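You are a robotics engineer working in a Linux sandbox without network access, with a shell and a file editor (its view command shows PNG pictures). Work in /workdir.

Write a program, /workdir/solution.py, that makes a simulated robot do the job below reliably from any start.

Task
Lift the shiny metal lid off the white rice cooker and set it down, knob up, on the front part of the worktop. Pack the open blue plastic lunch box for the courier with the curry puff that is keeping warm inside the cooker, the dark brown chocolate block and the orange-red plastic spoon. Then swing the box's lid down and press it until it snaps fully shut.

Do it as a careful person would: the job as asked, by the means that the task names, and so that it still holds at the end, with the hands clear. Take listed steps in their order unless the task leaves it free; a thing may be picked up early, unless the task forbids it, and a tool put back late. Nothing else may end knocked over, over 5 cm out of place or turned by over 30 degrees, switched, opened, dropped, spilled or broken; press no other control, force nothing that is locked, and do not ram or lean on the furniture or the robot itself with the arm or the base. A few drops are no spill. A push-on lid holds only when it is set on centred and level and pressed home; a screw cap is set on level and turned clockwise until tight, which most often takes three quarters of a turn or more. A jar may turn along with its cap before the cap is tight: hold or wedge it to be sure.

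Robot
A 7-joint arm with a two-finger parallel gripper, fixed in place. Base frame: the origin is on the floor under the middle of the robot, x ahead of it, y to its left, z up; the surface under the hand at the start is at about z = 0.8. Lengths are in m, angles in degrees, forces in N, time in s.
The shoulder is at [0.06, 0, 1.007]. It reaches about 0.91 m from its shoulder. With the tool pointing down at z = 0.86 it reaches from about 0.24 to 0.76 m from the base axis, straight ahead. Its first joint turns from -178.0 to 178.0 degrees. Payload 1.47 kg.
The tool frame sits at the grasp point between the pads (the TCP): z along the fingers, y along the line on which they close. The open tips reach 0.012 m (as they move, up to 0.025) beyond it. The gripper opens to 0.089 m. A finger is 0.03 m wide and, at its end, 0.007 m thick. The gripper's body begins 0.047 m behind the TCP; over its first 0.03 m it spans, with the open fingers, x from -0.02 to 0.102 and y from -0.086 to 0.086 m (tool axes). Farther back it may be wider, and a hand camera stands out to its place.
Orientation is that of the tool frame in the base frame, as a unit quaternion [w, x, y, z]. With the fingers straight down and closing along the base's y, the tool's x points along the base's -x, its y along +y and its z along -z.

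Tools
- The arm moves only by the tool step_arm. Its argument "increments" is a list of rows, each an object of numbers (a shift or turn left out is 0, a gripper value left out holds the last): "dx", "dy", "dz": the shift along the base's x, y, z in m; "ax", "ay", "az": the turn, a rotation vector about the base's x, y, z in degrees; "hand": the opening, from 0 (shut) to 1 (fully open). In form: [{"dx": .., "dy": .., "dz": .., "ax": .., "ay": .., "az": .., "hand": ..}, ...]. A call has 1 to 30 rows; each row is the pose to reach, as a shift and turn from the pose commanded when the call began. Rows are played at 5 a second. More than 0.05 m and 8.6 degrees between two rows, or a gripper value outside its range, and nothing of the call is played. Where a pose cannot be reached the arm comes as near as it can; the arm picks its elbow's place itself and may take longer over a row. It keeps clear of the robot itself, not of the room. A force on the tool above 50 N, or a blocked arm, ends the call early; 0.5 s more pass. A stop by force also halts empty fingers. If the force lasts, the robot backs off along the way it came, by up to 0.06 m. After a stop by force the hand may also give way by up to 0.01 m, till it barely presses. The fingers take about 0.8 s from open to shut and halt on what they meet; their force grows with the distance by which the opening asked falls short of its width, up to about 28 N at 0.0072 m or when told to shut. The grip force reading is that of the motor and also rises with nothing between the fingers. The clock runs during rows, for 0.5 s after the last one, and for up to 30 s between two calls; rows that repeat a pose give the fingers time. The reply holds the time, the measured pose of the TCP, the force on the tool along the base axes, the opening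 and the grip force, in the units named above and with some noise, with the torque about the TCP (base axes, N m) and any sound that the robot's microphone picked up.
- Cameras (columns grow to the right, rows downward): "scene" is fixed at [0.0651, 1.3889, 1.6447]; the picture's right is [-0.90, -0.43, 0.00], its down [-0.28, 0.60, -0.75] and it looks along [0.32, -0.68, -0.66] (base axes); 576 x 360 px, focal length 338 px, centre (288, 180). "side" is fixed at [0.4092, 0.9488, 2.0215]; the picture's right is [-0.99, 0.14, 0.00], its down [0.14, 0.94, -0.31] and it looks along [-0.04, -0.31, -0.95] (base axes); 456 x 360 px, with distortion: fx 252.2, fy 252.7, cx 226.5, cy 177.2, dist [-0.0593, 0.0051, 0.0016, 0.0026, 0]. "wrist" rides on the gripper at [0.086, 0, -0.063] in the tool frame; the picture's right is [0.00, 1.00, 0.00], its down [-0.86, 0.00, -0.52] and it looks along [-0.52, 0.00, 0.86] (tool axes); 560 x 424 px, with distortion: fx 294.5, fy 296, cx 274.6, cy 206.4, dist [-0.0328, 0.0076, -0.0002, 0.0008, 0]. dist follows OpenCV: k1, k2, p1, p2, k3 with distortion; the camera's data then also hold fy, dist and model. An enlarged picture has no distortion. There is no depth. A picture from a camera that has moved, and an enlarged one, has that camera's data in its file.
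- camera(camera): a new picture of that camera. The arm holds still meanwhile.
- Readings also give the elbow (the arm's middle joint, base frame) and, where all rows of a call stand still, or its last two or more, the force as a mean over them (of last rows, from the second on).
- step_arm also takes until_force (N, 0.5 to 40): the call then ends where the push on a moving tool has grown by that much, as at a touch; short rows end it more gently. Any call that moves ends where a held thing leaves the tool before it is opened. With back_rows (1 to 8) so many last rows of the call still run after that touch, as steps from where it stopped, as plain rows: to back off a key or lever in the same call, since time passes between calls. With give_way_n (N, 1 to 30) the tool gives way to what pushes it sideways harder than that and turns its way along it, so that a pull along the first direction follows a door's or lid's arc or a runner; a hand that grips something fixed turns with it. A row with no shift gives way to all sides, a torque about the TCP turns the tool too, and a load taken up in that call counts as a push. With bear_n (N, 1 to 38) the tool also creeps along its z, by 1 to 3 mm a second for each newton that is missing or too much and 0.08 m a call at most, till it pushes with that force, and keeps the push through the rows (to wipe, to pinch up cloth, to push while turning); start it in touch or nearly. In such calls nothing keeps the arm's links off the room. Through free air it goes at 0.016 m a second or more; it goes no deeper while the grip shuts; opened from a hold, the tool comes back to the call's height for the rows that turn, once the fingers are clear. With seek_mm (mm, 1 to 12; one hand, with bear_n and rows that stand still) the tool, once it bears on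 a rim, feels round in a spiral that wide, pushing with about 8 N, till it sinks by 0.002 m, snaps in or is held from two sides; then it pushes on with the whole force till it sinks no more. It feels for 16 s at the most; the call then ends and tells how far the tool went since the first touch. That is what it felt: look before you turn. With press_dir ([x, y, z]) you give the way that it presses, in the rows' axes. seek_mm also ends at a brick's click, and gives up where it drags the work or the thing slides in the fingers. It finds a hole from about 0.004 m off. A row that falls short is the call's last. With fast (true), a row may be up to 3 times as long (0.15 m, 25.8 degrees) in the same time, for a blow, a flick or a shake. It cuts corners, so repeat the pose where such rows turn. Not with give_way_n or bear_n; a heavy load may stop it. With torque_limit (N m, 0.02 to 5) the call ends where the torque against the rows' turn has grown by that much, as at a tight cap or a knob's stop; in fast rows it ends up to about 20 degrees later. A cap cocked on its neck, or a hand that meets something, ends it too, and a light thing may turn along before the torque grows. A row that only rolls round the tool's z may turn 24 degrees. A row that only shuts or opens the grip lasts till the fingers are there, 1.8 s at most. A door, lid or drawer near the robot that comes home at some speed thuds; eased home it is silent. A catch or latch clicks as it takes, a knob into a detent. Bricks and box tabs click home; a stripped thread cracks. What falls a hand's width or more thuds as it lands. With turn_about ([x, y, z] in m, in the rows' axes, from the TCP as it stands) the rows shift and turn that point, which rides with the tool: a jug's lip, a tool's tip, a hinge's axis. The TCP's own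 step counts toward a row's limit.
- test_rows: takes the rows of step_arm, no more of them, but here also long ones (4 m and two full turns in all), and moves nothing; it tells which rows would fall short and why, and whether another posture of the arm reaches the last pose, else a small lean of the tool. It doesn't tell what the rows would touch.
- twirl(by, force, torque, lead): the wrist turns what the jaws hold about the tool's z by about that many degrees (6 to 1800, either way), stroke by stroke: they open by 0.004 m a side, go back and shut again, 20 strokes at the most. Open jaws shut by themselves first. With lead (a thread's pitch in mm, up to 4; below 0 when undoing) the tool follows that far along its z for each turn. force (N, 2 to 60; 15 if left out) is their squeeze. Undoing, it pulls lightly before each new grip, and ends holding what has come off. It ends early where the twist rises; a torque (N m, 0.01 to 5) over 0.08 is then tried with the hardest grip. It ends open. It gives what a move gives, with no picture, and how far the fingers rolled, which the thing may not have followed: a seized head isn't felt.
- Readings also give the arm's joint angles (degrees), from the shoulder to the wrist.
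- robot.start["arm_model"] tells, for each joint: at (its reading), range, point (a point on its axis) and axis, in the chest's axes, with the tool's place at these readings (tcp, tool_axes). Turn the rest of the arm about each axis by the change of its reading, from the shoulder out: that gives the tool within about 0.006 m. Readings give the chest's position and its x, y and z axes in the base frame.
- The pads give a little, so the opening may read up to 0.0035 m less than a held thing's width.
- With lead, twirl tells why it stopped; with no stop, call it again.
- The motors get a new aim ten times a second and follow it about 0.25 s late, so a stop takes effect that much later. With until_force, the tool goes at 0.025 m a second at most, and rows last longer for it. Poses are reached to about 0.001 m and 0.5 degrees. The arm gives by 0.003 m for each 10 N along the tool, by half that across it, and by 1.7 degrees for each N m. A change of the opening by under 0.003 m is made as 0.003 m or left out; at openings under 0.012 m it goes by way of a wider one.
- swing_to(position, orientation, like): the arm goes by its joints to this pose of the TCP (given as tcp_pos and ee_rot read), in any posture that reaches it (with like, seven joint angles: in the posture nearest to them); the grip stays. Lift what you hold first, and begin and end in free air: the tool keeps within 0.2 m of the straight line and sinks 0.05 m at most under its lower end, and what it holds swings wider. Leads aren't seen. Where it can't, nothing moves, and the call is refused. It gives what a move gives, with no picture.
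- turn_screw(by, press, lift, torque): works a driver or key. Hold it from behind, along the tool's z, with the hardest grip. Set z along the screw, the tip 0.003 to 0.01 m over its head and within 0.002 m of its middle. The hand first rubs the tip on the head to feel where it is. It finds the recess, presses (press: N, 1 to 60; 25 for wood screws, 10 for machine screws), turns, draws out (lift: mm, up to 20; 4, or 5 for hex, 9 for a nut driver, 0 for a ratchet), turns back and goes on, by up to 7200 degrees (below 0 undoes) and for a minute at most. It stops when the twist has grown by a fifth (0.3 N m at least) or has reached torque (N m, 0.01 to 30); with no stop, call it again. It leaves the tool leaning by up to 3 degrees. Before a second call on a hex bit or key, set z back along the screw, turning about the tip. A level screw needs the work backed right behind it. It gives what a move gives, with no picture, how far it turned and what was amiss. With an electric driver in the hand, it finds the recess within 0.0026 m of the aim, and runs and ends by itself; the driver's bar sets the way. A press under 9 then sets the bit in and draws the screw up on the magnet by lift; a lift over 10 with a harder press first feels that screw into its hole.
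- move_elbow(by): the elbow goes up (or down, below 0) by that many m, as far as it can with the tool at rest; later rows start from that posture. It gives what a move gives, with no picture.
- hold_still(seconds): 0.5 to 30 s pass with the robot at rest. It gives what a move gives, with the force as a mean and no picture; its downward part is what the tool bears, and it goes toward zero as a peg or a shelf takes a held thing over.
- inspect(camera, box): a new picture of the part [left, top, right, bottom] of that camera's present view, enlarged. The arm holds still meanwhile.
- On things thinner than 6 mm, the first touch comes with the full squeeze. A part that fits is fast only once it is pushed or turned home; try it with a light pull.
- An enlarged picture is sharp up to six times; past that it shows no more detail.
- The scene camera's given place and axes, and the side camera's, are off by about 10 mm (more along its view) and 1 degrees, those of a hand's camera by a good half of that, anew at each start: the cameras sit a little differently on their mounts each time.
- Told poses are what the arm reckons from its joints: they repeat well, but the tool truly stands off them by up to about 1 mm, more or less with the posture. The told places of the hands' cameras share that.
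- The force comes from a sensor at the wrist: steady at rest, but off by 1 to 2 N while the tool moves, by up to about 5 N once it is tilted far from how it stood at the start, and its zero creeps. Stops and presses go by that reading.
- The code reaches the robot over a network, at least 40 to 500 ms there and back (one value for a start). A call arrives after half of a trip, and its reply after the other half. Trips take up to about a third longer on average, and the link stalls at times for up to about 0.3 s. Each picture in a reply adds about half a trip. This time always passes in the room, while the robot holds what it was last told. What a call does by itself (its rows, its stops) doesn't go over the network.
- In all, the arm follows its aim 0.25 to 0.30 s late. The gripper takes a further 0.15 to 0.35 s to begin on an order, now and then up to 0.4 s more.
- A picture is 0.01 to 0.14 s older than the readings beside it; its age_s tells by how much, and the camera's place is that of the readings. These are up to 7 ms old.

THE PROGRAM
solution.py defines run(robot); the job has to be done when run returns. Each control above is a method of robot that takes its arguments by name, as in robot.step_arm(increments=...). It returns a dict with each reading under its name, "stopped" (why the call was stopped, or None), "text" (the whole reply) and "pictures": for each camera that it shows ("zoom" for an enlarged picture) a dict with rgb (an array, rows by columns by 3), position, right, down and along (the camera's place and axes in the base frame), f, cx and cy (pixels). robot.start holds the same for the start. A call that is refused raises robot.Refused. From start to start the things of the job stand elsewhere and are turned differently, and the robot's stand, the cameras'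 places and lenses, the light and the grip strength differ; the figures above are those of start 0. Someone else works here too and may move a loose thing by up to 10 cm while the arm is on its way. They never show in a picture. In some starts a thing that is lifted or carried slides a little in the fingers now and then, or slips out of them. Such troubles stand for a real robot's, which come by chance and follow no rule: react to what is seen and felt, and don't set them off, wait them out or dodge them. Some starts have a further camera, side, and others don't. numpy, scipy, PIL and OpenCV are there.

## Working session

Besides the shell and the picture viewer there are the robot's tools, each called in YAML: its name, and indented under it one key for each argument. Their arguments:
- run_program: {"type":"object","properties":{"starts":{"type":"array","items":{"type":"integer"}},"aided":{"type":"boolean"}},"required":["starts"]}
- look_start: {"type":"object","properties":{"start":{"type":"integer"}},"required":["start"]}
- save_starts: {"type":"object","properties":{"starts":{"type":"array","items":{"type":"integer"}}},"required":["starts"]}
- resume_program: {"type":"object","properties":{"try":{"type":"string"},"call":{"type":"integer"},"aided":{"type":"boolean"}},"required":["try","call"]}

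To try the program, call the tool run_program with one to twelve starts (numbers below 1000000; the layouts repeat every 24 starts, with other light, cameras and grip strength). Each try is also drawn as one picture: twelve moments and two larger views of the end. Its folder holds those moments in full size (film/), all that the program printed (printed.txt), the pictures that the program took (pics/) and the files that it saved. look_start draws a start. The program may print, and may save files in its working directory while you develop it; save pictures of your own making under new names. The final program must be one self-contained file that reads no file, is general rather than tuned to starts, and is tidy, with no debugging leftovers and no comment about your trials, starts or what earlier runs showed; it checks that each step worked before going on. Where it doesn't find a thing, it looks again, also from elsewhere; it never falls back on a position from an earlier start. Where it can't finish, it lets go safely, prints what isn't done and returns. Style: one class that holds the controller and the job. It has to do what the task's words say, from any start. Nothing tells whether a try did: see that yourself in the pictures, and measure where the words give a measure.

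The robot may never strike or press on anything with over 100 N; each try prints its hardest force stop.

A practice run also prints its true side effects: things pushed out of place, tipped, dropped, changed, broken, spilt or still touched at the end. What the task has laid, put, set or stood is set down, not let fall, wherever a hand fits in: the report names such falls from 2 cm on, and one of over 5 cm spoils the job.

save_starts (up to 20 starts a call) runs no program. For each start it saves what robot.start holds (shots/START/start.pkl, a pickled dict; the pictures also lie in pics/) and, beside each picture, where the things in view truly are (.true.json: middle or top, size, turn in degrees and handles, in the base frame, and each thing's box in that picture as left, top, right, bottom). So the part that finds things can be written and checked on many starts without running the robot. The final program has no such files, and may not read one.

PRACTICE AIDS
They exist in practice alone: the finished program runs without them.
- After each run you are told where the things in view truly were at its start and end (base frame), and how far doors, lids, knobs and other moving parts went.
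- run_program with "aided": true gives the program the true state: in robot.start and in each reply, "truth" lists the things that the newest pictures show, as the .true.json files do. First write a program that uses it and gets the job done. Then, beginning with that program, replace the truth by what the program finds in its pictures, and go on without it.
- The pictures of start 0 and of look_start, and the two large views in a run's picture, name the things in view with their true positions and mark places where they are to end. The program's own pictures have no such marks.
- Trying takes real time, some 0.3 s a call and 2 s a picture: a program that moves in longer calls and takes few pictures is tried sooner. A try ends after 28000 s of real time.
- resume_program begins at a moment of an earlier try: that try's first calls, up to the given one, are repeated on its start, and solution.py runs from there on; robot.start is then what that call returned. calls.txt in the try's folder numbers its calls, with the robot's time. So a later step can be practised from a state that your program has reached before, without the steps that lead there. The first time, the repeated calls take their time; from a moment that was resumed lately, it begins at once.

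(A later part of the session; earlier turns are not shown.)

```bash
cd /workdir && cat src/c_arm.py
```

```text
class LunchPacker:
    """The controller of the arm, what it knows of the room, and the job."""

    def __init__(self, robot):
        self.robot = robot
        self.things, self.last_places, self.failed_grasps, self.load = {}, {}, defaultdict(list), None
        self.mount, self.tint = [np.zeros(3), np.zeros(3)], None
        self.inward = self.edge = self.open_end = self.room = self.headroom = self.way_back = None
        self.survey_turns = cycle(np.array([0, 25, -20, 50]) * DEG)
        self.opening, self.has_knocked = robot.start["grip_width"], False
        self.note(robot.start)
        model = robot.start["arm_model"]
        points, axes = np.array(model["point"]), np.array(model["axis"])
        hand = np.array(model["tcp"]) - points[5]
        self.shoulder = points[1] + robot.start["chest position"]
        self.upper_arm, self.forearm = norm(points[3] - points[1]), norm(points[5] - points[3])
        self.upper_arm_bend = np.arccos(unit(points[3] - points[1]) @ axes[2])
        self.forearm_bend = np.arccos(unit(points[5] - points[3]) @ axes[4])
        camera = robot.start["pictures"]["wrist"]
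        self.pictures = [make_view(camera, (self.pos, self.rot))]
        self.camera_place = (camera["position"] - self.pos) @ self.rot
        self.camera_axis = camera["along"] @ self.rot
        self.hand_length = hand @ axes[6]
        self.wrist_offset = norm(hand - self.hand_length * axes[6])

    # ------------------------------------------------------------ moving

    def note(self, reply):
        self.reply = reply
        self.pos = np.array(reply["tcp_pos"])
        self.rot = Rotation.from_quat(np.roll(reply["ee_rot"], -1)).as_matrix()

    def follow(self, poses, pace=0.035, **guards):
        """Move through the poses in even rows. False if the arm was stopped on the way."""
        start, rows, (pos, rot) = [(self.pos, self.rot)], [], (self.pos, self.rot)
        for goal, goal_rot in poses:
            twist = Rotation.from_matrix(goal_rot @ rot.T).as_rotvec()
            count = int(max(norm(goal - pos) / pace, norm(twist) / (7 * DEG))) + 1
            rows += [(pos + (goal - pos) * k / count, turn(twist * k / count) @ rot)
                     for k in range(1, count + 1)]
            pos, rot = goal, goal_rot
        for first in range(0, len(rows), 22):
            increments = []
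            for pos, rot in rows[first:first + 22]:
                twist = Rotation.from_matrix(rot @ self.rot.T).as_rotvec(degrees=True)
                values = np.r_[pos - self.pos, twist].tolist()
                increments.append(dict(zip(("dx", "dy", "dz", "ax", "ay", "az"), values)))
            self.note(self.robot.step_arm(increments=increments + increments[-1:], **guards))
            reached = np.argmin([norm(pos - self.pos) + 0.1 * np.abs(rot - self.rot).max() for pos, rot in rows])
            self.way_back = (start + rows[:reached])[:-4:-1]
            if self.reply["stopped"]:
                return False
        return True

    def go(self, *poses, pace=0.035):
        """Move through free air. Back away from anything met there, and move slowly from then on."""
        self.follow(poses, pace / 2 if self.has_knocked else pace)
        presses = norm(self.reply["force"]) > 12
        if self.reply["stopped"] or presses:
            reason = self.reply["stopped"] or "the hand met something on its way"
            self.has_knocked |= "left the tool" not in reason
            if presses or "blocked" in reason:
                self.follow(self.way_back, 0.02)
            raise RuntimeError(reason)
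        if norm(self.pos - poses[-1][0]) > 0.008:
            raise RuntimeError("the arm fell short of its aim")

    def shift(self, step, pace=0.035):
        self.go((self.pos + step, self.rot), pace=pace)

    def touch(self, goal, rot, force, pace=0.005):
        """Creep toward the goal. True if the tool met something on the way."""
        return not self.follow([(goal, rot)], pace, until_force=force)

    def grip(self, opening, **options):
        row = {"hand": float(np.clip(opening / FULL_OPENING, 0, 1))}
        self.note(self.robot.step_arm(increments=[row] * 4, **options))
        self.opening = opening

    def squeeze(self, width, force=5.6, stiffness=1450):
        """Close on soft food of about this width until it is held with about this force."""
        opening = width
        for _ in range(5):
            if self.opening - opening < 0.8 * SMALLEST_GRIP_STEP:
                self.grip(self.opening + 1.5 * SMALLEST_GRIP_STEP)
            self.grip(min(opening, self.opening - SMALLEST_GRIP_STEP))
            self.note(self.robot.hold_still(seconds=0.5))
            lacking = force - self.reply["grasp_force"]
            opening = self.opening - lacking / stiffness
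            if lacking < 1.3 or opening < width - 0.014:
                return

    def swing(self, pos, rot):
        """Go to a pose by the joints and arrive with the elbow up; failing that, go straight."""
        quaternion = np.roll(Rotation.from_matrix(rot).as_quat(), 1)
        try:
            self.note(self.robot.swing_to(position=pos.tolist(), orientation=quaternion.tolist(),
                                          like=(self.posture(pos, rot).joints / DEG).tolist()))
        except self.robot.Refused:
            self.follow([(pos, rot)])
        if self.reply["stopped"]:
            raise RuntimeError(self.reply["stopped"])

    def polar(self, pos, rot, wrist_angle):
        """A pose as radius, bearing, yaw and lean, all seen from the shoulder."""
        out = flat(pos - self.shoulder)
        lean, yaw = lean_and_yaw(spin(-azimuth(out)) @ rot)
        return np.array([norm(out), azimuth(out), wrap(yaw + wrist_angle) - wrist_angle, lean[0], lean[1]])

    def travel(self, pos, rot):
        """Go to a pose by the clearest route, and a low one if the hand carries something."""
        start = self.polar(self.pos, self.rot, self.reply["joint angles"][6] * DEG)
        goal = self.polar(pos, rot, self.posture(pos, rot).joints[6])
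        radii = [np.inf] + [radius for radius in (0.5, 0.42, 0.34, 0.28) if radius < max(start[0], goal[0]) - 0.03]
        poses = min((self.plan_route(start, goal, radius, pos[2]) for radius in radii),
                    key=lambda route: route.cost).poses
        legs = np.array_split(np.arange(len(poses)), len(poses) // 16 + 1)
        for leg in legs:
            self.go(*(poses[k] for k in leg))
            if self.load:
                self.check_load()
            if abs(self.reply["joint angles"][2]) > (10 if leg is legs[-1] and not self.load else 28):
                self.swing(*poses[leg[-1]])

    # ---------------------------------------------------------- planning

    def posture(self, pos, rot):
        """With the elbow up: the wrist's place, the forearm's way and the joint angles."""
        axis, forearm = rot[..., 2], unit(flat(pos - self.shoulder))
        for _ in range(6):
            across = unit(forearm - dot(forearm, axis)[..., None] * axis)
            wrist = pos - self.hand_length * axis - self.wrist_offset * across - self.shoulder
            span = norm(wrist)
            slope = np.arcsin(wrist[..., 2] / span)
            rise = slope - corner_angle(span, self.forearm, self.upper_arm) - self.forearm_bend
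            forearm = unit(flat(wrist)) * np.cos(rise)[..., None] + UP * np.sin(rise)[..., None]
        stoop = np.pi / 2 - slope - corner_angle(span, self.upper_arm, self.forearm) - self.upper_arm_bend
        left = unit(np.cross(UP, forearm))
        joints = [azimuth(wrist), stoop, 0 * stoop, np.pi / 2 - rise - stoop,
                  np.arctan2(dot(axis, left), dot(axis, np.cross(left, forearm))), np.arccos(dot(forearm, axis)),
                  np.arctan2(-dot(across, rot[..., 1]), dot(across, rot[..., 0]))]
        return SimpleNamespace(wrist=wrist + self.shoulder, forearm=forearm, joints=np.array(joints))

    def strain(self, pos, rot):
        """A cost for poses near the ends of the arm's reach or of its wrist's ranges."""
        arm = self.posture(pos, rot)
        wrist, (bend, roll) = arm.wrist - self.shoulder, arm.joints[5:] / DEG
        ahead = dot(wrist, unit(flat(pos - self.shoulder)))
        return (shortfall(0.035, self.upper_arm + self.forearm - norm(wrist)) + shortfall(0.125, ahead)
                + excess(22, bend) ** 2 / 20 + excess(np.abs(roll), 152) ** 2 / 2)

    def distances(self, name, points):
        """Signed distances from points to one of the known things."""
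        thing = self.things[name]
        local = into(thing, points)
        if name == "box":
            taper = np.clip((BOX_RIM - local[..., 2:]) / (BOX_RIM - BOX_FLOOR), 0, 1) * 0.011
            outer = prism_distance(local, BOX_HALF - taper, 0, BOX_RIM, 0.02)
            inner = prism_distance(local, BOX_HALF - taper - 0.003, -1, 2, 0.02)
            on_flap = (local - HINGE) @ flap_axes(thing.tilt) + flat(HINGE)
            flap = np.maximum(prism_distance(on_flap, BOX_HALF, 0, FLAP_DEPTH, 0.02),
                              -prism_distance(on_flap, BOX_HALF - 0.009, -1, FLAP_DEPTH - 0.009, 0.02))
            thumb_bar = prism_distance(on_flap + [0, BOX_HALF[1], 0], THUMB_BAR_HALF, 0, 0.02)
            return np.min([np.maximum(outer, -inner), flap, thumb_bar], axis=0)
        if name == "cooker":
            body = np.minimum(cylinder_distance(local, COOKER_RADIUS, 0, POT_RIM),
                              cylinder_distance(local, LEVER_REACH, 0, LEVER_TOP))
            return np.maximum(body, np.minimum(POT_RADIUS - norm(flat(local)), local[..., 2] - POT_FLOOR + 0.02))
        if name == "lid":
            local = (points - thing.at) @ own_axes(thing)
            return np.minimum(cylinder_distance(local, LID_RADIUS, -0.2, dome_height(norm(flat(local)))),
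                              cylinder_distance(local, KNOB_RADIUS + 0.008, 0, LID_HEIGHT))
        size = SIZES[name]
        return prism_distance(local, size[:2] / 2, 0, thing.at[2] + size[2], size[1] / 3)

    def crowding(self, points, margin, ignore=None):
        """A cost for each set of points that comes near known things, clutter or the robot's foot."""
        low, high = points.reshape(-1, 3).min(axis=0), points.reshape(-1, 3).max(axis=0)
        foot = cylinder_distance(points - flat(self.shoulder), 0.08, 0, self.shoulder[2] + 0.06)
        cost = shortfall(0.02, foot.min(axis=-1))
        cost += 0.1 * shortfall(0.02, on_map(self.headroom, points).min(axis=-1))
        for name, thing in self.things.items():
            apart = norm(flat(np.clip(thing.at, low, high) - thing.at))
            if name != ignore and apart < (0.22 if name in ("box", "cooker", "lid") else 0.1):
                cost += shortfall(margin, self.distances(name, points).min(axis=-1))
        return cost

    def pose_cost(self, pos, rot, points, margin, ignore=None):
        """The cost of a tool pose for the joints, for these points on the hand and for the forearm."""
        arm = self.posture(pos, rot)
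        side = unit(np.cross(UP, arm.forearm))
        underside = np.stack([arm.wrist - arm.forearm * back + side * out - UP * (0.06 - abs(out) / 3)
                              for back in (0, 0.06, 0.12, 0.18) for out in (-0.08, 0, 0.08)], axis=-2)
        body = np.concatenate([placed(points, pos, rot), underside], axis=-2)
        return self.crowding(body, margin, ignore) + self.strain(pos, rot)

    def approach_cost(self, pos, rot, away, points, margin, ignore):
        """The cost of coming down to a hover that lies away from the pose, and on to the pose."""
        way = np.stack([pos + away * share for share in (0, 0.2, 0.45, 0.7, 1)] + [pos + away + UP * 0.05])
        return self.pose_cost(way, np.broadcast_to(rot, way.shape + (3,)), points, margin, ignore).max(axis=0)

    def plan_route(self, start, goal, radius, end_height):
        """Poses that draw in to the radius, swing across and reach out, no higher than they must."""
        corners = [start] + [np.r_[min(end[0], radius), end[1:]] for end in (start, goal)] + [goal]
        states = [start]
        for a, b in zip(corners, corners[1:]):
            lengths = np.abs(b - a) * [1, max(a[0], b[0]), 0.23, 0.25, 0.25]
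            length = max(norm(lengths[:2]), norm(lengths[2:]) + 0.23 * abs(b[1] - a[1]))
            states += list(np.linspace(a, b, int(np.ceil(length / 0.026 - 0.02)) + 1)[1:])
        reach, bearing, yaw, lean_x, lean_y = np.array(states + [goal]).T
        rot = spin(bearing) @ turn(vec(lean_x, lean_y, 0)) @ attitude(yaw)
        heights = np.sort(np.r_[self.pos[2], end_height, TABLE + np.geomspace(0.085, 0.42, 22)])
        pos = flat(self.shoulder) + (heading(bearing) * reach[:, None])[:, None] + UP * heights[:, None]
        rots = np.broadcast_to(rot[:, None], pos.shape + (3,))
        points = outline(self.reply["grip_width"], self.load)
        low_parts = placed(points[points[:, 2] > 0], pos, rots)
        lowest = low_parts[..., 2].min(axis=-1)
        cost = (self.pose_cost(pos, rots, points[points[:, 2] <= 0], 0.026) + 0.3
                + self.crowding(low_parts, 0.014 if self.load else 0.03))
        if self.load:
            over_edge = excess(0.03, self.depth(pos + apply(rots, self.load.foot)))
            cost += shortfall(BOX_RIM + 0.012, lowest) + 40 * (lowest - TABLE) + 150 * over_edge
        else:
            cost += 60 * excess(TABLE + 0.1, lowest)
        levels, total = cheapest_profile(cost, heights, *np.searchsorted(heights, [self.pos[2], end_height]))
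        poses = [(pos[k, level], rot[k]) for k, level in enumerate(levels)]
        return SimpleNamespace(poses=poses + [(vec(*pos[-1, 0, :2], end_height), rot[-1])], cost=total)

    def plan_grasp(self, name):
        """The best tool pose at which to close on an item, and the width to expect."""
        thing, style = self.things[name], GRASPS[name]
        options = []
        for yaw, width in grip_lines(name, thing):
            points = hand_points(width + style.spare)

            def pose(skew, lean, roll, along, yaw=yaw, width=width):
                pitch = np.copysign(np.interp(np.abs(lean), (0, 1), style.pitch), lean)
                return grip_pose(name, thing, attitude(yaw + skew, pitch, roll), width, along)

            def cost(skew, lean, roll, along, pose=pose, points=points):
                pos, rot = pose(skew, lean, roll, along)
                return (self.approach_cost(pos, rot, -rot[..., 2] * HOVER, points, 0.012, name)
                        + 10 * (skew / style.skew) ** 2 + 15 * (roll / style.roll) ** 2 + 6 * lean ** 2
                        + 1e4 * (along - style.along[1]) ** 2)

            bounds = [(-style.skew, style.skew), (-1, 1), (-style.roll, style.roll), style.along[::2]]
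            best, value = search(cost, bounds)
            failures = sum(np.cos(yaw - failed) > 0.9 for failed in self.failed_grasps[name])
            rank = value + 200 * width + 20 * failures
            options.append(SimpleNamespace(pose=pose(*best), width=width, cost=value, rank=rank))
        return min(options, key=lambda option: option.rank)

    def plan_knob_grasp(self):
        """The grasp on the lid's knob that leans so as to reach the best spot for the lid."""
        lid, width = self.things["lid"], 2 * KNOB_RADIUS
        yaw, pitches = (lid.yaw, (-22, -34, -45)) if lid.tilt else (azimuth(lid.at - self.shoulder), (20, 34, 6))
        options = []
        for pitch in pitches:
            pos, rot = grip_pose("lid", lid, attitude(yaw + KNOB_TURNS, pitch * DEG), width)
            costs = self.approach_cost(pos, rot, -rot[..., 2] * HOVER, hand_points(0.07), 0.012, "lid")
            costs += self.strain(pos + UP * 0.06, rot) + 3 * np.abs(KNOB_TURNS) + abs(pitch - pitches[0]) / 5
            pose = pos[costs.argmin()], rot[costs.argmin()]
            spot = self.plan_lid_spot(as_load("lid", lid, pose, width))
            options.append(SimpleNamespace(pose=pose, width=width, cost=costs.min() + spot.cost))
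        return min(options, key=lambda option: option.cost)

    def plan_pinch(self):
        """The best tool pose at which to pinch the rim of the overturned lid, and how it will sit in the hand."""
        lid, points = self.things["lid"], hand_points(PINCH.opening)
        options = []
        for side in (1, -1):
            def cost(around, steeper, swing, side=side):
                pos, rot = pinch_pose(lid, side, around, steeper, swing)
                return (self.approach_cost(pos, rot, -rot[..., 2] * HOVER, points, 0.012, "lid")
                        + 20 * (around ** 2 + swing ** 2) + 40 * steeper ** 2)

            best, value = search(cost, [(-0.8, 0.8), (0.15, 0.8), (-0.5, 0.5)])
            options.append(SimpleNamespace(pose=pinch_pose(lid, side, *best), load=pinched_lid(side, best[2]),
                                           cost=value, x=best))
        return min(options, key=lambda option: option.cost)

    def plan_packing(self, name):
        """The best tool pose at which to let the held item go in the box, and the item's place."""
        box, load = self.things["box"], self.load
        slots, points = np.array(SLOTS[name]), outline(load.width + RELEASE_SPARE * 0.8, load)

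        def pose(x, y, yaw):
            rot = spin(box.yaw + yaw) @ load.rot
            return out_of(box, vec(x, y, BOX_FLOOR)) - apply(rot, load.foot), rot

        def cost(x, y, yaw):
            pos, rot = pose(x, y, yaw)
            local = into(box, placed(load.points, pos, rot))
            total = shortfall(0.007, -prism_distance(local, BOX_INNER, -1, 2, 0.015).max(axis=-1))
            if name != "spoon":
                total += 0.3 * shortfall(0, SPOON_LANE - local[..., 1].max(axis=-1))
            return (total + self.approach_cost(pos, rot, UP * HOVER, points, 0.005, name)
                    + 150 * norm(np.c_[x, y][:, None] - slots).min(axis=-1))

        found = [search(cost, [(-0.07, 0.07), (-0.04, 0.04), (yaw - np.pi / 2, yaw + np.pi / 2)])
                 for yaw in (0, np.pi)]
        (x, y, yaw), value = min(found, key=lambda option: option[1])
        place = posed(out_of(box, [x, y, BOX_FLOOR]), box.yaw + yaw)
        return SimpleNamespace(pose=pose(x, y, yaw), place=place, cost=value)

    def plan_lid_spot(self, load):
        """The roomiest spot in the front part of the worktop at which the lid can be set down."""
        cooker = self.things["cooker"].at
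        off_middle, aside = np.abs(self.depth(GRID) - LID_DEPTH), self.aside(GRID)
        usable = (self.room > LID_RADIUS - 0.01) & (off_middle < 0.125) & (aside < MOST_ASIDE)
        if not usable.any():
            raise RuntimeError("no free spot for the lid")
        spots = GRID[usable]
        cost = (shortfall(0.01, self.room - LID_RADIUS) + 120 * excess(0.04, self.room - LID_RADIUS)
                + 20 * off_middle + 450 * excess(off_middle, 0.056)
                + 450 * excess(aside, 0.11) + 30 * excess(-aside, 0.4))[usable]
        gaps = [norm(flat(spots - cooker)) - COOKER_RADIUS]
        for name in self.things.keys() - {"lid", "cooker"}:
            heights = [0.005, 0.04, 0.13, 0.17] if name == "box" else [0.005]
            gaps.append(self.distances(name, spots[:, None] + vec(0, 0, heights)).min(axis=-1))
        for gap in gaps:
            cost += shortfall(0.018, gap - LID_RADIUS) + 120 * excess(0.08, gap - LID_RADIUS)
        leans_away = load.rot[2, 0] < 0 or load.width == PINCH.width
        swing = np.repeat(KNOB_TURNS * (2.5 if leans_away else 1), len(spots))
        spots, cost = np.tile(spots, (5, 1)), np.tile(cost, 5) + 3 * np.abs(swing)
        rot = spin(azimuth(spots - self.shoulder) + swing) @ load.rot
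        pos = spots - apply(rot, load.foot)
        cost += self.strain(pos, rot) + self.strain(pos + UP * HOVER, rot)
        best = np.argsort(cost)[np.unique(np.geomspace(1, len(cost), 400).astype(int)) - 1]
        cost = cost[best] + self.approach_cost(pos[best], rot[best], UP * HOVER, hand_points(0.06), 0.02, "lid")
        best = best[cost.argmin()]
        return SimpleNamespace(pose=(pos[best], rot[best]), cost=cost.min(), place=posed(spots[best]))

    def plan_swing(self):
        """Tool poses that put the shut fingers behind the box's lid and walk it down."""
        box = self.things["box"]
        angles = np.r_[box.tilt, np.linspace(box.tilt, 12 * DEG, 14)]
        gaps = np.r_[0.034, np.full(14, 0.006)]
        tips = HINGE + apply(flap_axes(angles), vec(0, -0.115, FLAP_DEPTH + gaps))
        points = hand_points(0)

        def poses(x, yaw, pitch, roll):
            rot = attitude(yaw + azimuth(box.at - self.shoulder), pitch, roll)
            return out_of(box, tips + vec(x, 0, 0)[..., None, :]) - tip_reach(0) * rot[..., None, :, 2], rot

        def cost(x, yaw, pitch, roll):
            pos, rot = poses(x, yaw, pitch, roll)
            total = 40 * (pitch ** 2 + roll ** 2) + 1500 * x ** 2 + 6 * np.sin(azimuth(rot[..., 0]) - box.yaw) ** 2
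            for k in (0, 4, 8, 14):
                total += self.pose_cost(pos[:, k], rot, points, 0.02, "box")
                body = into(box, placed(points[points[:, 2] < -0.02], pos[:, k], rot))
                on_flap = (body - HINGE) @ flap_axes(angles[k]) + flat(HINGE)
                total += shortfall(0.008, prism_distance(on_flap, BOX_HALF, 0, FLAP_DEPTH).min(axis=-1))
            return total + self.strain(pos[:, 0] + UP * 0.08, rot)

        found = [search(cost, [(-0.06, 0.06), (yaw - np.pi / 2, yaw + np.pi / 2), (-0.45, 0.45), (-0.45, 0.45)])
                 for yaw in (-np.pi / 2, np.pi / 2)]
        best, value = min(found, key=lambda option: option[1])
        pos, rot = poses(*best)
        return SimpleNamespace(way=pos, rot=rot, cost=value)

    def plan_press(self):
        """The tool pose at which the shut fingers rest over the catch of the shut box."""
        tip = out_of(self.things["box"], [0, -0.052, HINGE[2] + FLAP_DEPTH])

        def pose(yaw, pitch, roll):
            rot = attitude(yaw, pitch, roll)
            return flat(tip - tip_reach(0) * rot[..., 2]) + vec(0, 0, tip[2] + lowest_tip(rot, 0)), rot

        def cost(yaw, pitch, roll):
            return (self.approach_cost(*pose(yaw, pitch, roll), UP * 0.04, hand_points(0), 0.02, "box")
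                    + 100 * (pitch ** 2 + roll ** 2) + np.abs(wrap(yaw - azimuth(self.rot[:, 0]))))

        return pose(*search(cost, [(-np.pi, np.pi), (-0.4, 0.4), (-0.4, 0.4)])[0])

    def plan_view(self, target, distance, slant=12 * DEG):
        """A tool pose from which the hand's camera looks down on the target, clear of the fingers."""
        bearing = azimuth(target - self.shoulder)

        def pose(yaw, pitch, roll):
            rot = attitude(bearing + yaw, pitch, roll)
            sight = apply(rot, turn([0, slant, 0]) @ self.camera_axis)
            return target - sight * distance - apply(rot, self.camera_place), rot, sight

        def cost(yaw, pitch, roll):
            pos, rot, sight = pose(yaw, pitch, roll)
            return (self.pose_cost(pos, rot, outline(FULL_OPENING, self.load), 0.035)
                    + 200 * (1 + sight[..., 2]) + np.abs(yaw) + 10 * roll ** 2)

        best, value = search(cost, [(-2.2, 2.2), (-10 * DEG, 50 * DEG), (-0.4, 0.4)], 15)
        return SimpleNamespace(pose=pose(*best)[:2], cost=value)
```

```bash
cd /workdir && cat src/d_look.py; cat src/y_dev.py src/z_run.py; cat resumer.py mkstate.py lg.sh
```

```text
    # ----------------------------------------------------------- looking

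    def take_picture(self):
        return make_view(self.robot.camera(camera="wrist")["pictures"]["wrist"], (self.pos, self.rot))

    def develop(self, view):
        """A view with its camera's true place, the pixels that the hand hides and its colour masks."""
        view = remounted(view, *self.mount)
        view.hidden = silhouette(view, [placed(part, *view.tool) for part in finger_parts(self.reply["grip_width"])])
        view.hidden[[0, -1]] = view.hidden[:, [0, -1]] = True
        view.masks = colour_masks(view, self.tint)
        return view

    def look(self):
        return self.develop(self.take_picture())

    def depth(self, points):
        """How far points lie behind the worktop's front edge."""
        return points @ self.inward - self.edge

    def aside(self, points):
        """How far points lie past the cooker, toward the crowded end of the worktop."""
        return (self.things["cooker"].at - points) @ self.open_end

    def footing(self, view, pixel, height):
        """The place on the pot's floor, the box's floor or the worktop under a thing seen at this pixel."""
        in_pot, in_box, on_table = (flat(cast(view, pixel, floor + height)) + UP * floor
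                                    for floor in (POT_FLOOR, BOX_FLOOR, TABLE))
        if "cooker" in self.things and norm(flat(in_pot - self.things["cooker"].at)) < POT_RADIUS:
            return in_pot
        return in_box if np.all(np.abs(into(self.things["box"], in_box)[:2]) < BOX_HALF) else on_table

    def may_lie_at(self, place):
        """Whether a place is within reach, on the worktop and not under the cooker or its lid."""
        covered = any(self.distances(name, place + UP * 0.005) < 0 for name in self.things.keys() & {"lid", "cooker"})
        return norm(place - self.shoulder) < REACH and self.depth(place) > -0.02 and not covered

    def may_be_on_lid(self, name, place):
        """Whether an item was lost near this place, and would touch the lid that lies there on the worktop."""
        lid = self.things.get("lid")
        return (lid is not None and norm(place - lid.at) < LID_RADIUS + SIZES[name][0] / 2
                and name in self.last_places and norm(place - self.last_places[name]) < 0.15)

    def match_item(self, view, name):
        """The best match for an item among the patches of its colour in the open, in the pot or on the lid."""
        colour, hidden = view.masks[name], view.hidden | (grown(view.masks["spoon"], 2) & (name != "spoon"))
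        if name == "curry puff":
            mouths = [out_of(self.things["box"], rounded_rectangle(BOX_HALF - 0.004, 0.02, BOX_RIM)),
                      out_of(self.things["cooker"], ring(POT_RADIUS - 0.003, POT_RIM))]
            colour = colour | (view.masks["yellow"] & silhouette(view, mouths))
        open_ground = view.masks["pale"] | view.masks["box"]
        yaws = np.arange(0, np.pi if name == "chocolate" else 2 * np.pi, np.pi / 4)
        matches = []
        for blob, middle in blobs(colour & ~hidden, 40):
            at = self.footing(view, middle, SIZES[name][2] / 2)
            size = blob.sum() / max(silhouette(view, solids(name, posed(at))).sum(), 1)
            around = grown(blob, 7) & ~grown(blob, 4) & ~hidden
            in_the_open = np.sum(around & open_ground) > 0.45 * np.sum(around)
            on_lid = at[2] == TABLE and self.may_be_on_lid(name, at)
            if 0.25 < size < 3 and (on_lid or (self.may_lie_at(at) and (in_the_open or at[2] == POT_FLOOR))):
                blob = trimmed(view, blob)
                level = fit_level(view, name, blob, hidden, [posed(at, yaw) for yaw in yaws])
                if level and on_lid:
                    level = fit_level(view, name, blob, hidden, [resting_on(self.things["lid"], name, level)])
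                matches.append(level)
                if name == "spoon" and level and level.score < 0.88 and level.shown > 0.8:
                    matches.append(self.match_propped(level, blob))
        return best_of(matches)

    def match_propped(self, level, blob):
        """The spoon lying on other things, if that explains the blob clearly better than lying level."""
        before = self.things.get("spoon")
        propped = fit_propped(level, blob, [before]) if hasattr(before, "view") else None
        if not propped or propped.score < 0.82:
            propped = fit_propped(level, blob, [])
        return propped if propped.score > level.score + 0.05 and propped.at[2] > level.at[2] + 0.008 else None

    def match_box(self, view):
        """The best match for the box, with its lid open or down."""
        matches = []
        for blob, middle in blobs(grown(view.masks["box"], 3, -3), 2500):
            at = cast(view, middle, BOX_RIM) - UP * (BOX_RIM - TABLE)
            guesses = [posed(at - heading(yaw + np.pi / 2) * 0.05, yaw, FLAP_OPEN) for yaw in np.arange(12) * np.pi / 6]
            matches.append(fit_level(view, "box", blob, view.hidden, guesses))
            if "box" in self.things:
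                lid_down = posed(at, self.things["box"].yaw, FLAP_AJAR)
                matches.append(fit_level(view, "box", blob, view.hidden, [lid_down]))
        return best_of(matches)

    def match_lid(self, view):
        """The best match for the upright lid, on the cooker or on the worktop."""
        cooker = flat(self.things["cooker"].at)
        places = [GRID[peak(metal_discs([view], TABLE) * (norm(flat(GRID - cooker)) > COOKER_RADIUS))]]
        if "lid" in self.things and self.things["lid"].at[2] < POT_FLOOR:
            places.append(flat(self.things["lid"].at) + UP * TABLE)
        return best_of([fit_lid(view, cooker + UP * LID_SEAT, COOKER_RADIUS)]
                       + [fit_lid(view, place, 0.04) for place in places])

    def spot(self, name, view=None):
        """Look for a thing and note its pose. False if it is not in plain view."""
        view = view or self.look()
        if name == "curry puff":
            sheet = patch(flat(self.things["cooker"].at) + UP * POT_RIM, POT_RADIUS + 0.11, 0.0015)
            rim = circle_scores([view], sheet, POT_RADIUS)
            if rim.max() > 0.8:
                self.things["cooker"] = posed(sheet[peak(rim)])
        match = (self.match_item(view, name) if name in SIZES
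                 else self.match_box(view) if name == "box" else self.match_lid(view))
        if not is_plain(match):
            return False
        if name == "chocolate" and name in self.things:
            match.yaw = self.things[name].yaw + wrap(2 * (match.yaw - self.things[name].yaw)) / 2
        self.things[name] = match
        return True

    def spot_tipped_lid(self, views):
        """Note the lid's pose if the views show it propped against the cooker, or overturned in front of it."""
        cooker, overturned = self.things["cooker"].at, LID_OVERTURNED + np.array([-2, 2]) * DEG
        propped, rough = [], []
        for yaw in azimuth(self.inward) + np.array([-50, -25, 0, 25, 50]) * DEG:
            propped += [fit_tipped_lid(views, cooker - heading(yaw) * distance, 0.045, (yaw - 0.6, yaw + 0.6), tilts)
                        for distance, tilts in ((0.14, (0.8, 1.5)), (0.21, (0.2, 0.8)))]
            rough += [fit_tipped_lid(views, cooker - heading(yaw) * distance, 0.09, (-np.pi, np.pi), overturned)
                      for distance in (0.25, 0.4)]
        match = best_of(propped + [fit_tipped_lid(views, best_of(rough).at, 0.03, (yaw, yaw + np.pi / 2), overturned)
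                                   for yaw in np.arange(4) * np.pi / 2])
        if is_plain(match):
            self.things["lid"] = match
        return is_plain(match)

    def box_is_in_place(self):
        """Whether the box stands where it was: from close by, no blue shows beside it and no worktop in it."""
        view, box = self.look(), self.things["box"]
        blue = grown(view.masks["box"], -2, 2)
        allowed = silhouette(view, [padded(part, 0.008) for part in solids("box", box)])
        tray = silhouette(view, [out_of(box, rounded_rectangle(BOX_INNER, 0.02, BOX_RIM))]) & ~view.hidden
        held = silhouette(view, [padded(placed(self.load.points, *view.tool), 0.016)] if self.load else [])
        seen = np.any([blue & False] + [blob for blob, _ in blobs(blue, 2500) if np.any(blob & allowed)], axis=0)
        bare = tray & view.masks["pale"] & ~convex(seen) & ~held
        return np.sum(seen & ~allowed) < 1200 and np.sum(bare) < 2500 and np.sum(tray & blue) >= 0.3 * np.sum(tray)

    def search_places(self, name):
        """Places at which to look for a thing: where it was last, around the box, then all along the worktop."""
        box = self.things["box"]
        last = self.things[name].at if name in self.things else self.last_places.get(name, box.at)
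        in_front, in_reach = np.abs(self.depth(GRID) - 0.2) < 0.1, norm(GRID - self.shoulder) < 0.72
        free = GRID[(self.headroom > 0.1) & in_front & in_reach & (self.aside(GRID) < MOST_ASIDE)]
        places = [last]
        for place in [box.at, out_of(box, [0, 0.22, TABLE])] + list(free[np.argsort(norm(free - last))][::7]):
            if norm(flat(np.array(places) - place)).min() > 0.17 and on_map(self.headroom, place) > 0:
                places.append(place)
        return places

    def find(self, name):
        """Look down on a thing; where it does not show, look elsewhere and from higher up."""
        if not self.load and self.opening < FULL_OPENING:
            self.grip(FULL_OPENING)
        places, views = self.search_places(name), []
        near = 0.26 if name in ("chocolate", "spoon") else 0.33
        for place, distance in [(places[0], near)] + [(place, 0.42) for place in places]:
            plan = self.plan_view(place, distance)
            if plan.cost < (UNSAFE if place is places[0] else TIGHT / 2):
                self.travel(*plan.pose)
                views.append(self.look())
                if self.spot(name, views[-1]):
                    return
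        if name != "lid" or len(views) < 2 or not self.spot_tipped_lid(views):
            raise RuntimeError(f"cannot find the {name}")

    def look_around(self, bearing, height, attitudes):
        """Pictures from one place high over the worktop, with the hand at each yaw and pitch."""
        eye, pictures = flat(self.shoulder) + heading(bearing) * 0.38 + UP * height, []
        for yaw, pitch in attitudes:
            rot = attitude(bearing + yaw * DEG, pitch * DEG)
            self.swing(eye - rot @ self.camera_place, rot)
            pictures.append(self.take_picture())
        return pictures

    def middle_bearing(self, pictures):
        """The bearing halfway between the box and the bare worktop within reach."""
        self.tint = worktop_tint(pictures)
        views = [self.develop(picture) for picture in pictures]
        ways = GRID - self.shoulder
        total = 1e-3 * unit(self.pos - self.shoulder)
        for kind in ("box", "worktop"):
            cells = (votes(views, [grown(view.masks[kind], -4) for view in views]) > 0.5) & (norm(ways) < 0.7)
            total += unit(flat(ways[cells].sum(axis=0))) * min(cells.sum() / 200, 1)
        return azimuth(total)

    def calibrate(self, pictures):
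        """Find how the hand's camera truly sits, and with it the box. Gives the corrected views."""
        self.tint, self.mount = worktop_tint(pictures), [mount_shift(pictures), np.zeros(3)]
        matches = [self.match_box(self.develop(picture)) for picture in pictures]
        best = best_of(matches)
        if not is_plain(best):
            raise RuntimeError("cannot find the box")
        agreeing = [match for match in matches if is_plain(match) and not has_moved(best, match, 0.02, 8 * DEG)]
        self.mount[1], self.things["box"] = mount_twist(agreeing)
        return [self.develop(picture) for picture in pictures]

    def map_clutter(self, views):
        """Map how far each place is from unknown things, low down and at hand height, and find the open end."""
        known = [part for name in self.things.keys() - {"lid", "cooker"} for part in solids(name, self.things[name])]
        covered = [grown(silhouette(view, known), 7) & ~view.hidden for view in views]
        cluttered = [~(view.masks["pale"] | view.hidden | cover) for view, cover in zip(views, covered)]
        from_cooker = flat(GRID - self.things["cooker"].at)
        cooker = norm(from_cooker) < np.where(from_cooker @ self.inward < -0.03, LEVER_REACH + 0.025, COOKER_RADIUS)
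        maps = []
        for height in TABLE + np.array([0, 0.06, 0.09]):
            bare = ((votes(views, [view.masks["pale"] for view in views], height) > 0.6)
                    | ((votes(views, covered, height) > 0.5) & (votes(views, cluttered, height) < 0.5)))
            maps.append(signed_distance(grown(bare | cooker | (self.depth(GRID) < 0.02), 2, -2)))
        self.room, self.headroom = np.min(maps, axis=0), maps[1]
        along = np.cross(UP, self.inward)
        free = (votes(views, [view.masks["worktop"] for view in views]) > 0.5) & (self.headroom > 0.04)
        offsets = from_cooker[free & (np.abs(self.depth(GRID) - LID_DEPTH) < 0.12)] @ along
        self.open_end = along * np.sign(np.sum(offsets[np.abs(offsets) < 0.7]))

    def find_cooker(self, views):
        """Take a close look at the likeliest metal discs in the views until one is the cooker's lid."""
        discs = metal_discs(views, LID_SEAT) * (self.depth(GRID) > 0.1) * (norm(GRID - self.shoulder) < REACH)
        while discs.max() > 0.4:
            at = flat(GRID[peak(discs)]) + UP * LID_SEAT
            self.things["cooker"] = posed(at)
            self.map_clutter(views)
            self.travel(*self.plan_view(at, 0.28).pose)
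            if self.spot("lid"):
                self.things["cooker"] = posed(self.things["lid"].at)
                return self.map_clutter(views)
            discs[norm(flat(GRID - at)) < 0.08] = 0
        raise RuntimeError("cannot find the cooker")

    def survey(self):
        """Calibrate the hand's camera, find the things of the job and map the worktop."""
        self.grip(FULL_OPENING)
        out = flat(self.pos - self.shoulder)
        in_and_up = -unit(out) * excess(norm(out), 0.4) + UP * excess(SURVEY_HEIGHT - 0.05, self.pos[2])
        self.follow([(self.pos + in_and_up, self.rot)])
        self.pictures += self.look_around(azimuth(out), SURVEY_HEIGHT + 0.04, [(0, 24)])
        bearing = self.middle_bearing(self.pictures) + next(self.survey_turns)
        self.pictures += self.look_around(bearing, SURVEY_HEIGHT, [(0, 24), (75, 55), (0, 55), (-75, 55)])
        views = self.calibrate(self.pictures)
        self.inward, self.edge = front_edge(views)
        if self.depth(self.shoulder) > -0.08 or not 0 < self.depth(self.things["box"].at) < 0.4:
            raise RuntimeError("cannot make out the worktop's edge")
        self.find_cooker(views)
        beside_box = self.things["box"].at + self.open_end * 0.3
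        overview = self.plan_view(beside_box + self.inward * (LID_DEPTH - self.depth(beside_box)), 0.45)
        if overview.cost < TIGHT / 2:
            self.travel(*overview.pose)
            views.append(self.look())
        for name in ("chocolate", "spoon"):
            match = best_of([self.match_item(view, name) for view in views])
            if is_plain(match):
                self.things[name] = posed(match.at, match.yaw)
            else:
                self.find(name)
        self.map_clutter(views)
        self.last_places["curry puff"] = flat(self.things["cooker"].at) + UP * POT_FLOOR


import pickle, time, traceback
class Dev(LunchPacker):
    def __init__(self, robot):
        self.shots = []; self.log = open('log.txt', 'w'); self.t0 = time.process_time(); self.costs = []; self.tag = 'survey'
        super().__init__(robot)
        self.keep('start', robot.start)
    def say(self, *a):
        print(*a, file=self.log, flush=True)
    def recover(self):
        self.say('RECOVER', traceback.format_exc().strip().split('\n')[-1][:150]); super().recover()
    def note(self, reply):
        super().note(reply)
        extra = [l for l in reply['text'].split('\n') if l.startswith('heard')]
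        self.say(f"  t{reply['clock']:.0f}", reply['tcp_pos'], 'F', reply['force'], 'w', reply['grip_width'], reply['grasp_force'], [int(j) for j in reply['joint angles']], (reply['stopped'] or '').replace('the force on the tool changed by as much as was asked', 'touch').split('; the commanded')[0], *extra)
    def keep(self, tag, r):
        pic = dict(r['pictures']['wrist']); pic['rgb'] = cv2.imencode('.png', pic['rgb'])[1]
        things = {k: (t.at, t.yaw, t.tilt, t.roll) for k, t in self.things.items()}
        self.shots.append(dict(tag=tag, cam='wrist', pic=pic, truth=r.get('truth'), pos=self.pos, rot=self.rot, width=self.reply['grip_width'], load=self.load and vars(self.load), things=things, clock=self.reply['clock']))
        self.say('PIC', len(self.shots) - 1, tag)
    def take_picture(self):
        r = self.robot.camera(camera='wrist'); self.keep(self.tag, r)
        return make_view(r['pictures']['wrist'], (self.pos, self.rot))
    def find_cooker(self, views):
        super().find_cooker(views); self.tag = 'overview'
    def look_around(self, *a):
        self.tag = 'survey'; return super().look_around(*a)
    def spot(self, name, view=None):
        self.tag = 'spot ' + name; old = self.things.get(name); t0 = time.process_time()
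        ok = super().spot(name, view); t = self.things.get(name)
        if ok: self.say('SEEN', name, np.round(t.at, 4), round(t.yaw / DEG), round(t.tilt / DEG), f'score {t.score:.2f} shown {t.shown:.2f}', old and ('MOVED' if has_moved(old, t, 0.012, 12 * DEG) else '') + f' d {norm(t.at - old.at) * 1000:.0f}', f'{time.process_time() - t0:.1f}s')
        else: self.say('UNSEEN', name)
        return ok
    def box_is_in_place(self):
        self.tag = 'check box'; ok = super().box_is_in_place(); self.say('BOX', 'ok' if ok else 'MOVED'); return ok
    def survey(self):
        super().survey()
        self.say('SURVEY', np.round(self.mount[0] * 1000, 1), np.round(self.mount[1] / DEG, 2), self.tint, round(azimuth(self.inward) / DEG), self.edge, {k: (np.round(t.at, 3).tolist(), round(t.yaw / DEG)) for k, t in self.things.items()})
        pickle.dump((self.room, self.headroom, self.inward, self.edge), open('maps.pkl', 'wb'))
    def travel(self, pos, rot):
        t = time.process_time(); super().travel(pos, rot); self.say(f'TRAVEL {time.process_time() - t:.1f}s', self.load and self.load.name)
    def run(self):
        try: super().run()
        finally:
            pickle.dump(self.shots, open('shots.pkl', 'wb'))
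            print(' '.join(self.costs), f"cpu {time.process_time() - self.t0:.0f} t {self.reply['clock']:.0f}")

def _wrap(name):
    def f(self, *a):
        t = time.process_time(); p = getattr(LunchPacker, name)(self, *a)
        rot = p.rot if hasattr(p, 'rot') else p.pose[1]; pos = p.way[0] if hasattr(p, 'way') else p.pose[0]
        s = self.polar(pos, rot, self.posture(pos, rot).joints[6])
        a = [x for x in a if isinstance(x, str)]
        self.say('PLAN', name, *a, f'cost {p.cost:.1f}', np.round(pos, 3), 'r %.2f' % s[0], 'yaw,lean', np.round(s[2:] / DEG), f'{time.process_time() - t:.1f}s')
        if name != 'plan_view' and (name != 'plan_lid_spot' or self.load): self.costs.append(f"{name[5:7]}{(a[0][:2] if a else '')}={p.cost:.0f}")
        return p
    return f
for _n in ('plan_pinch', 'plan_grasp', 'plan_knob_grasp', 'plan_packing', 'plan_lid_spot', 'plan_swing', 'plan_view'):
    setattr(Dev, _n, _wrap(_n))

def run(robot):
    Dev(robot).run()
def _tipped(self, views):
    t = time.process_time(); ok = LunchPacker.spot_tipped_lid(self, views); m = self.things.get('lid')
    self.say('TIPPED', ok and (np.round(m.at, 3), round(m.yaw / DEG), round(m.tilt / DEG), round(m.score, 2)), f'{time.process_time() - t:.1f}s'); return ok
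Dev.spot_tipped_lid = _tipped


def run(robot):
    LunchPacker(robot).run()
import zlib, base64
class Proxy:
    def __init__(self, robot, start): self.inner, self.start = robot, start
    def __getattr__(self, k): return getattr(self.inner, k)

class Resumed(Dev):
    def survey(self):
        pass
    def go_on(self, st):
        self.note(self.robot.hold_still(seconds=0.5))
        self.opening = self.reply['grip_width']
        for k in ('mount', 'tint', 'inward', 'edge', 'open_end'): setattr(self, k, st[k])
        self.room, self.headroom = st['room'].astype(float), st['headroom'].astype(float)
        self.things = {k: posed(*v) for k, v in st['things'].items()}
        pickle.dump((self.room, self.headroom, self.inward, self.edge), open('maps.pkl', 'wb'))
        self.last_places['curry puff'] = flat(self.things['cooker'].at) + UP * POT_FLOOR
        self.load = SimpleNamespace(name='lid', width=1.0)
        self.recover()
        if WHOLE: return self.run()
        try:
            self.persist(self.move_lid); print('lid done')
        except RuntimeError as e:
            print('END', e)
        finally:
            pickle.dump(self.shots, open('shots.pkl', 'wb'))

def run(robot):
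    st = pickle.loads(zlib.decompress(base64.b64decode(STATE)))
    Resumed(Proxy(robot, st['start'])).go_on(st)
# usage: mkstate.py RUN_DIR [whole]  -> solution.py = dev build that continues from the state surveyed in that try
import sys,os,pickle,zlib,base64,subprocess,numpy as np
subprocess.run(['./build.sh','dev'])
import solution as S, offpics as O, off
d=sys.argv[1]; l=O.packer(d)
views=l.views
discs=S.metal_discs(views,S.LID_SEAT)*(l.depth(S.GRID)>0.1)*(S.norm(S.GRID-l.shoulder)<S.REACH)
l.things['cooker']=S.posed(S.flat(S.GRID[S.peak(discs)])+S.UP*S.LID_SEAT)
assert l.spot('lid',l.develop(l.all[6])); l.things['cooker']=S.posed(l.things['lid'].at)
views=views+[l.develop(l.all[7])]
for n in('chocolate','spoon'):
    m=S.best_of([l.match_item(v,n) for v in views])
    if S.is_plain(m): l.things[n]=S.posed(m.at,m.yaw)
l.map_clutter(views); del l.things['lid']
st={k:getattr(l,k) for k in('mount','tint','inward','edge','open_end')}
st['room'],st['headroom']=l.room.astype(np.float16),l.headroom.astype(np.float16)
st['things']={k:(t.at,t.yaw,t.tilt) for k,t in l.things.items()}
cam=dict(off.START['pictures']['wrist']); cam['rgb']=np.zeros((8,8,3),np.uint8)
st['start']={k:off.START[k] for k in('arm_model','chest position','tcp_pos','ee_rot','grip_width','text','clock','force','grasp_force','joint angles')}
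st['start'].update(pictures={'wrist':cam},stopped=None)
open('solution.py','a').write(f"\nSTATE={base64.b64encode(zlib.compress(pickle.dumps(st)))!r}\nWHOLE={len(sys.argv)>2}\n"+open('resumer.py').read())
print({k:np.round(v[0],3) for k,v in st['things'].items()})
#!/bin/bash
# usage: lg.sh NNN [lines] -> log from the first TIPPED on
sed -n '/TIPPED/,$p' runs/$1*/log.txt | grep -v "^TRAVEL\|plan_view\|^PIC" | cut -c1-150 | head -${2:-40}
```

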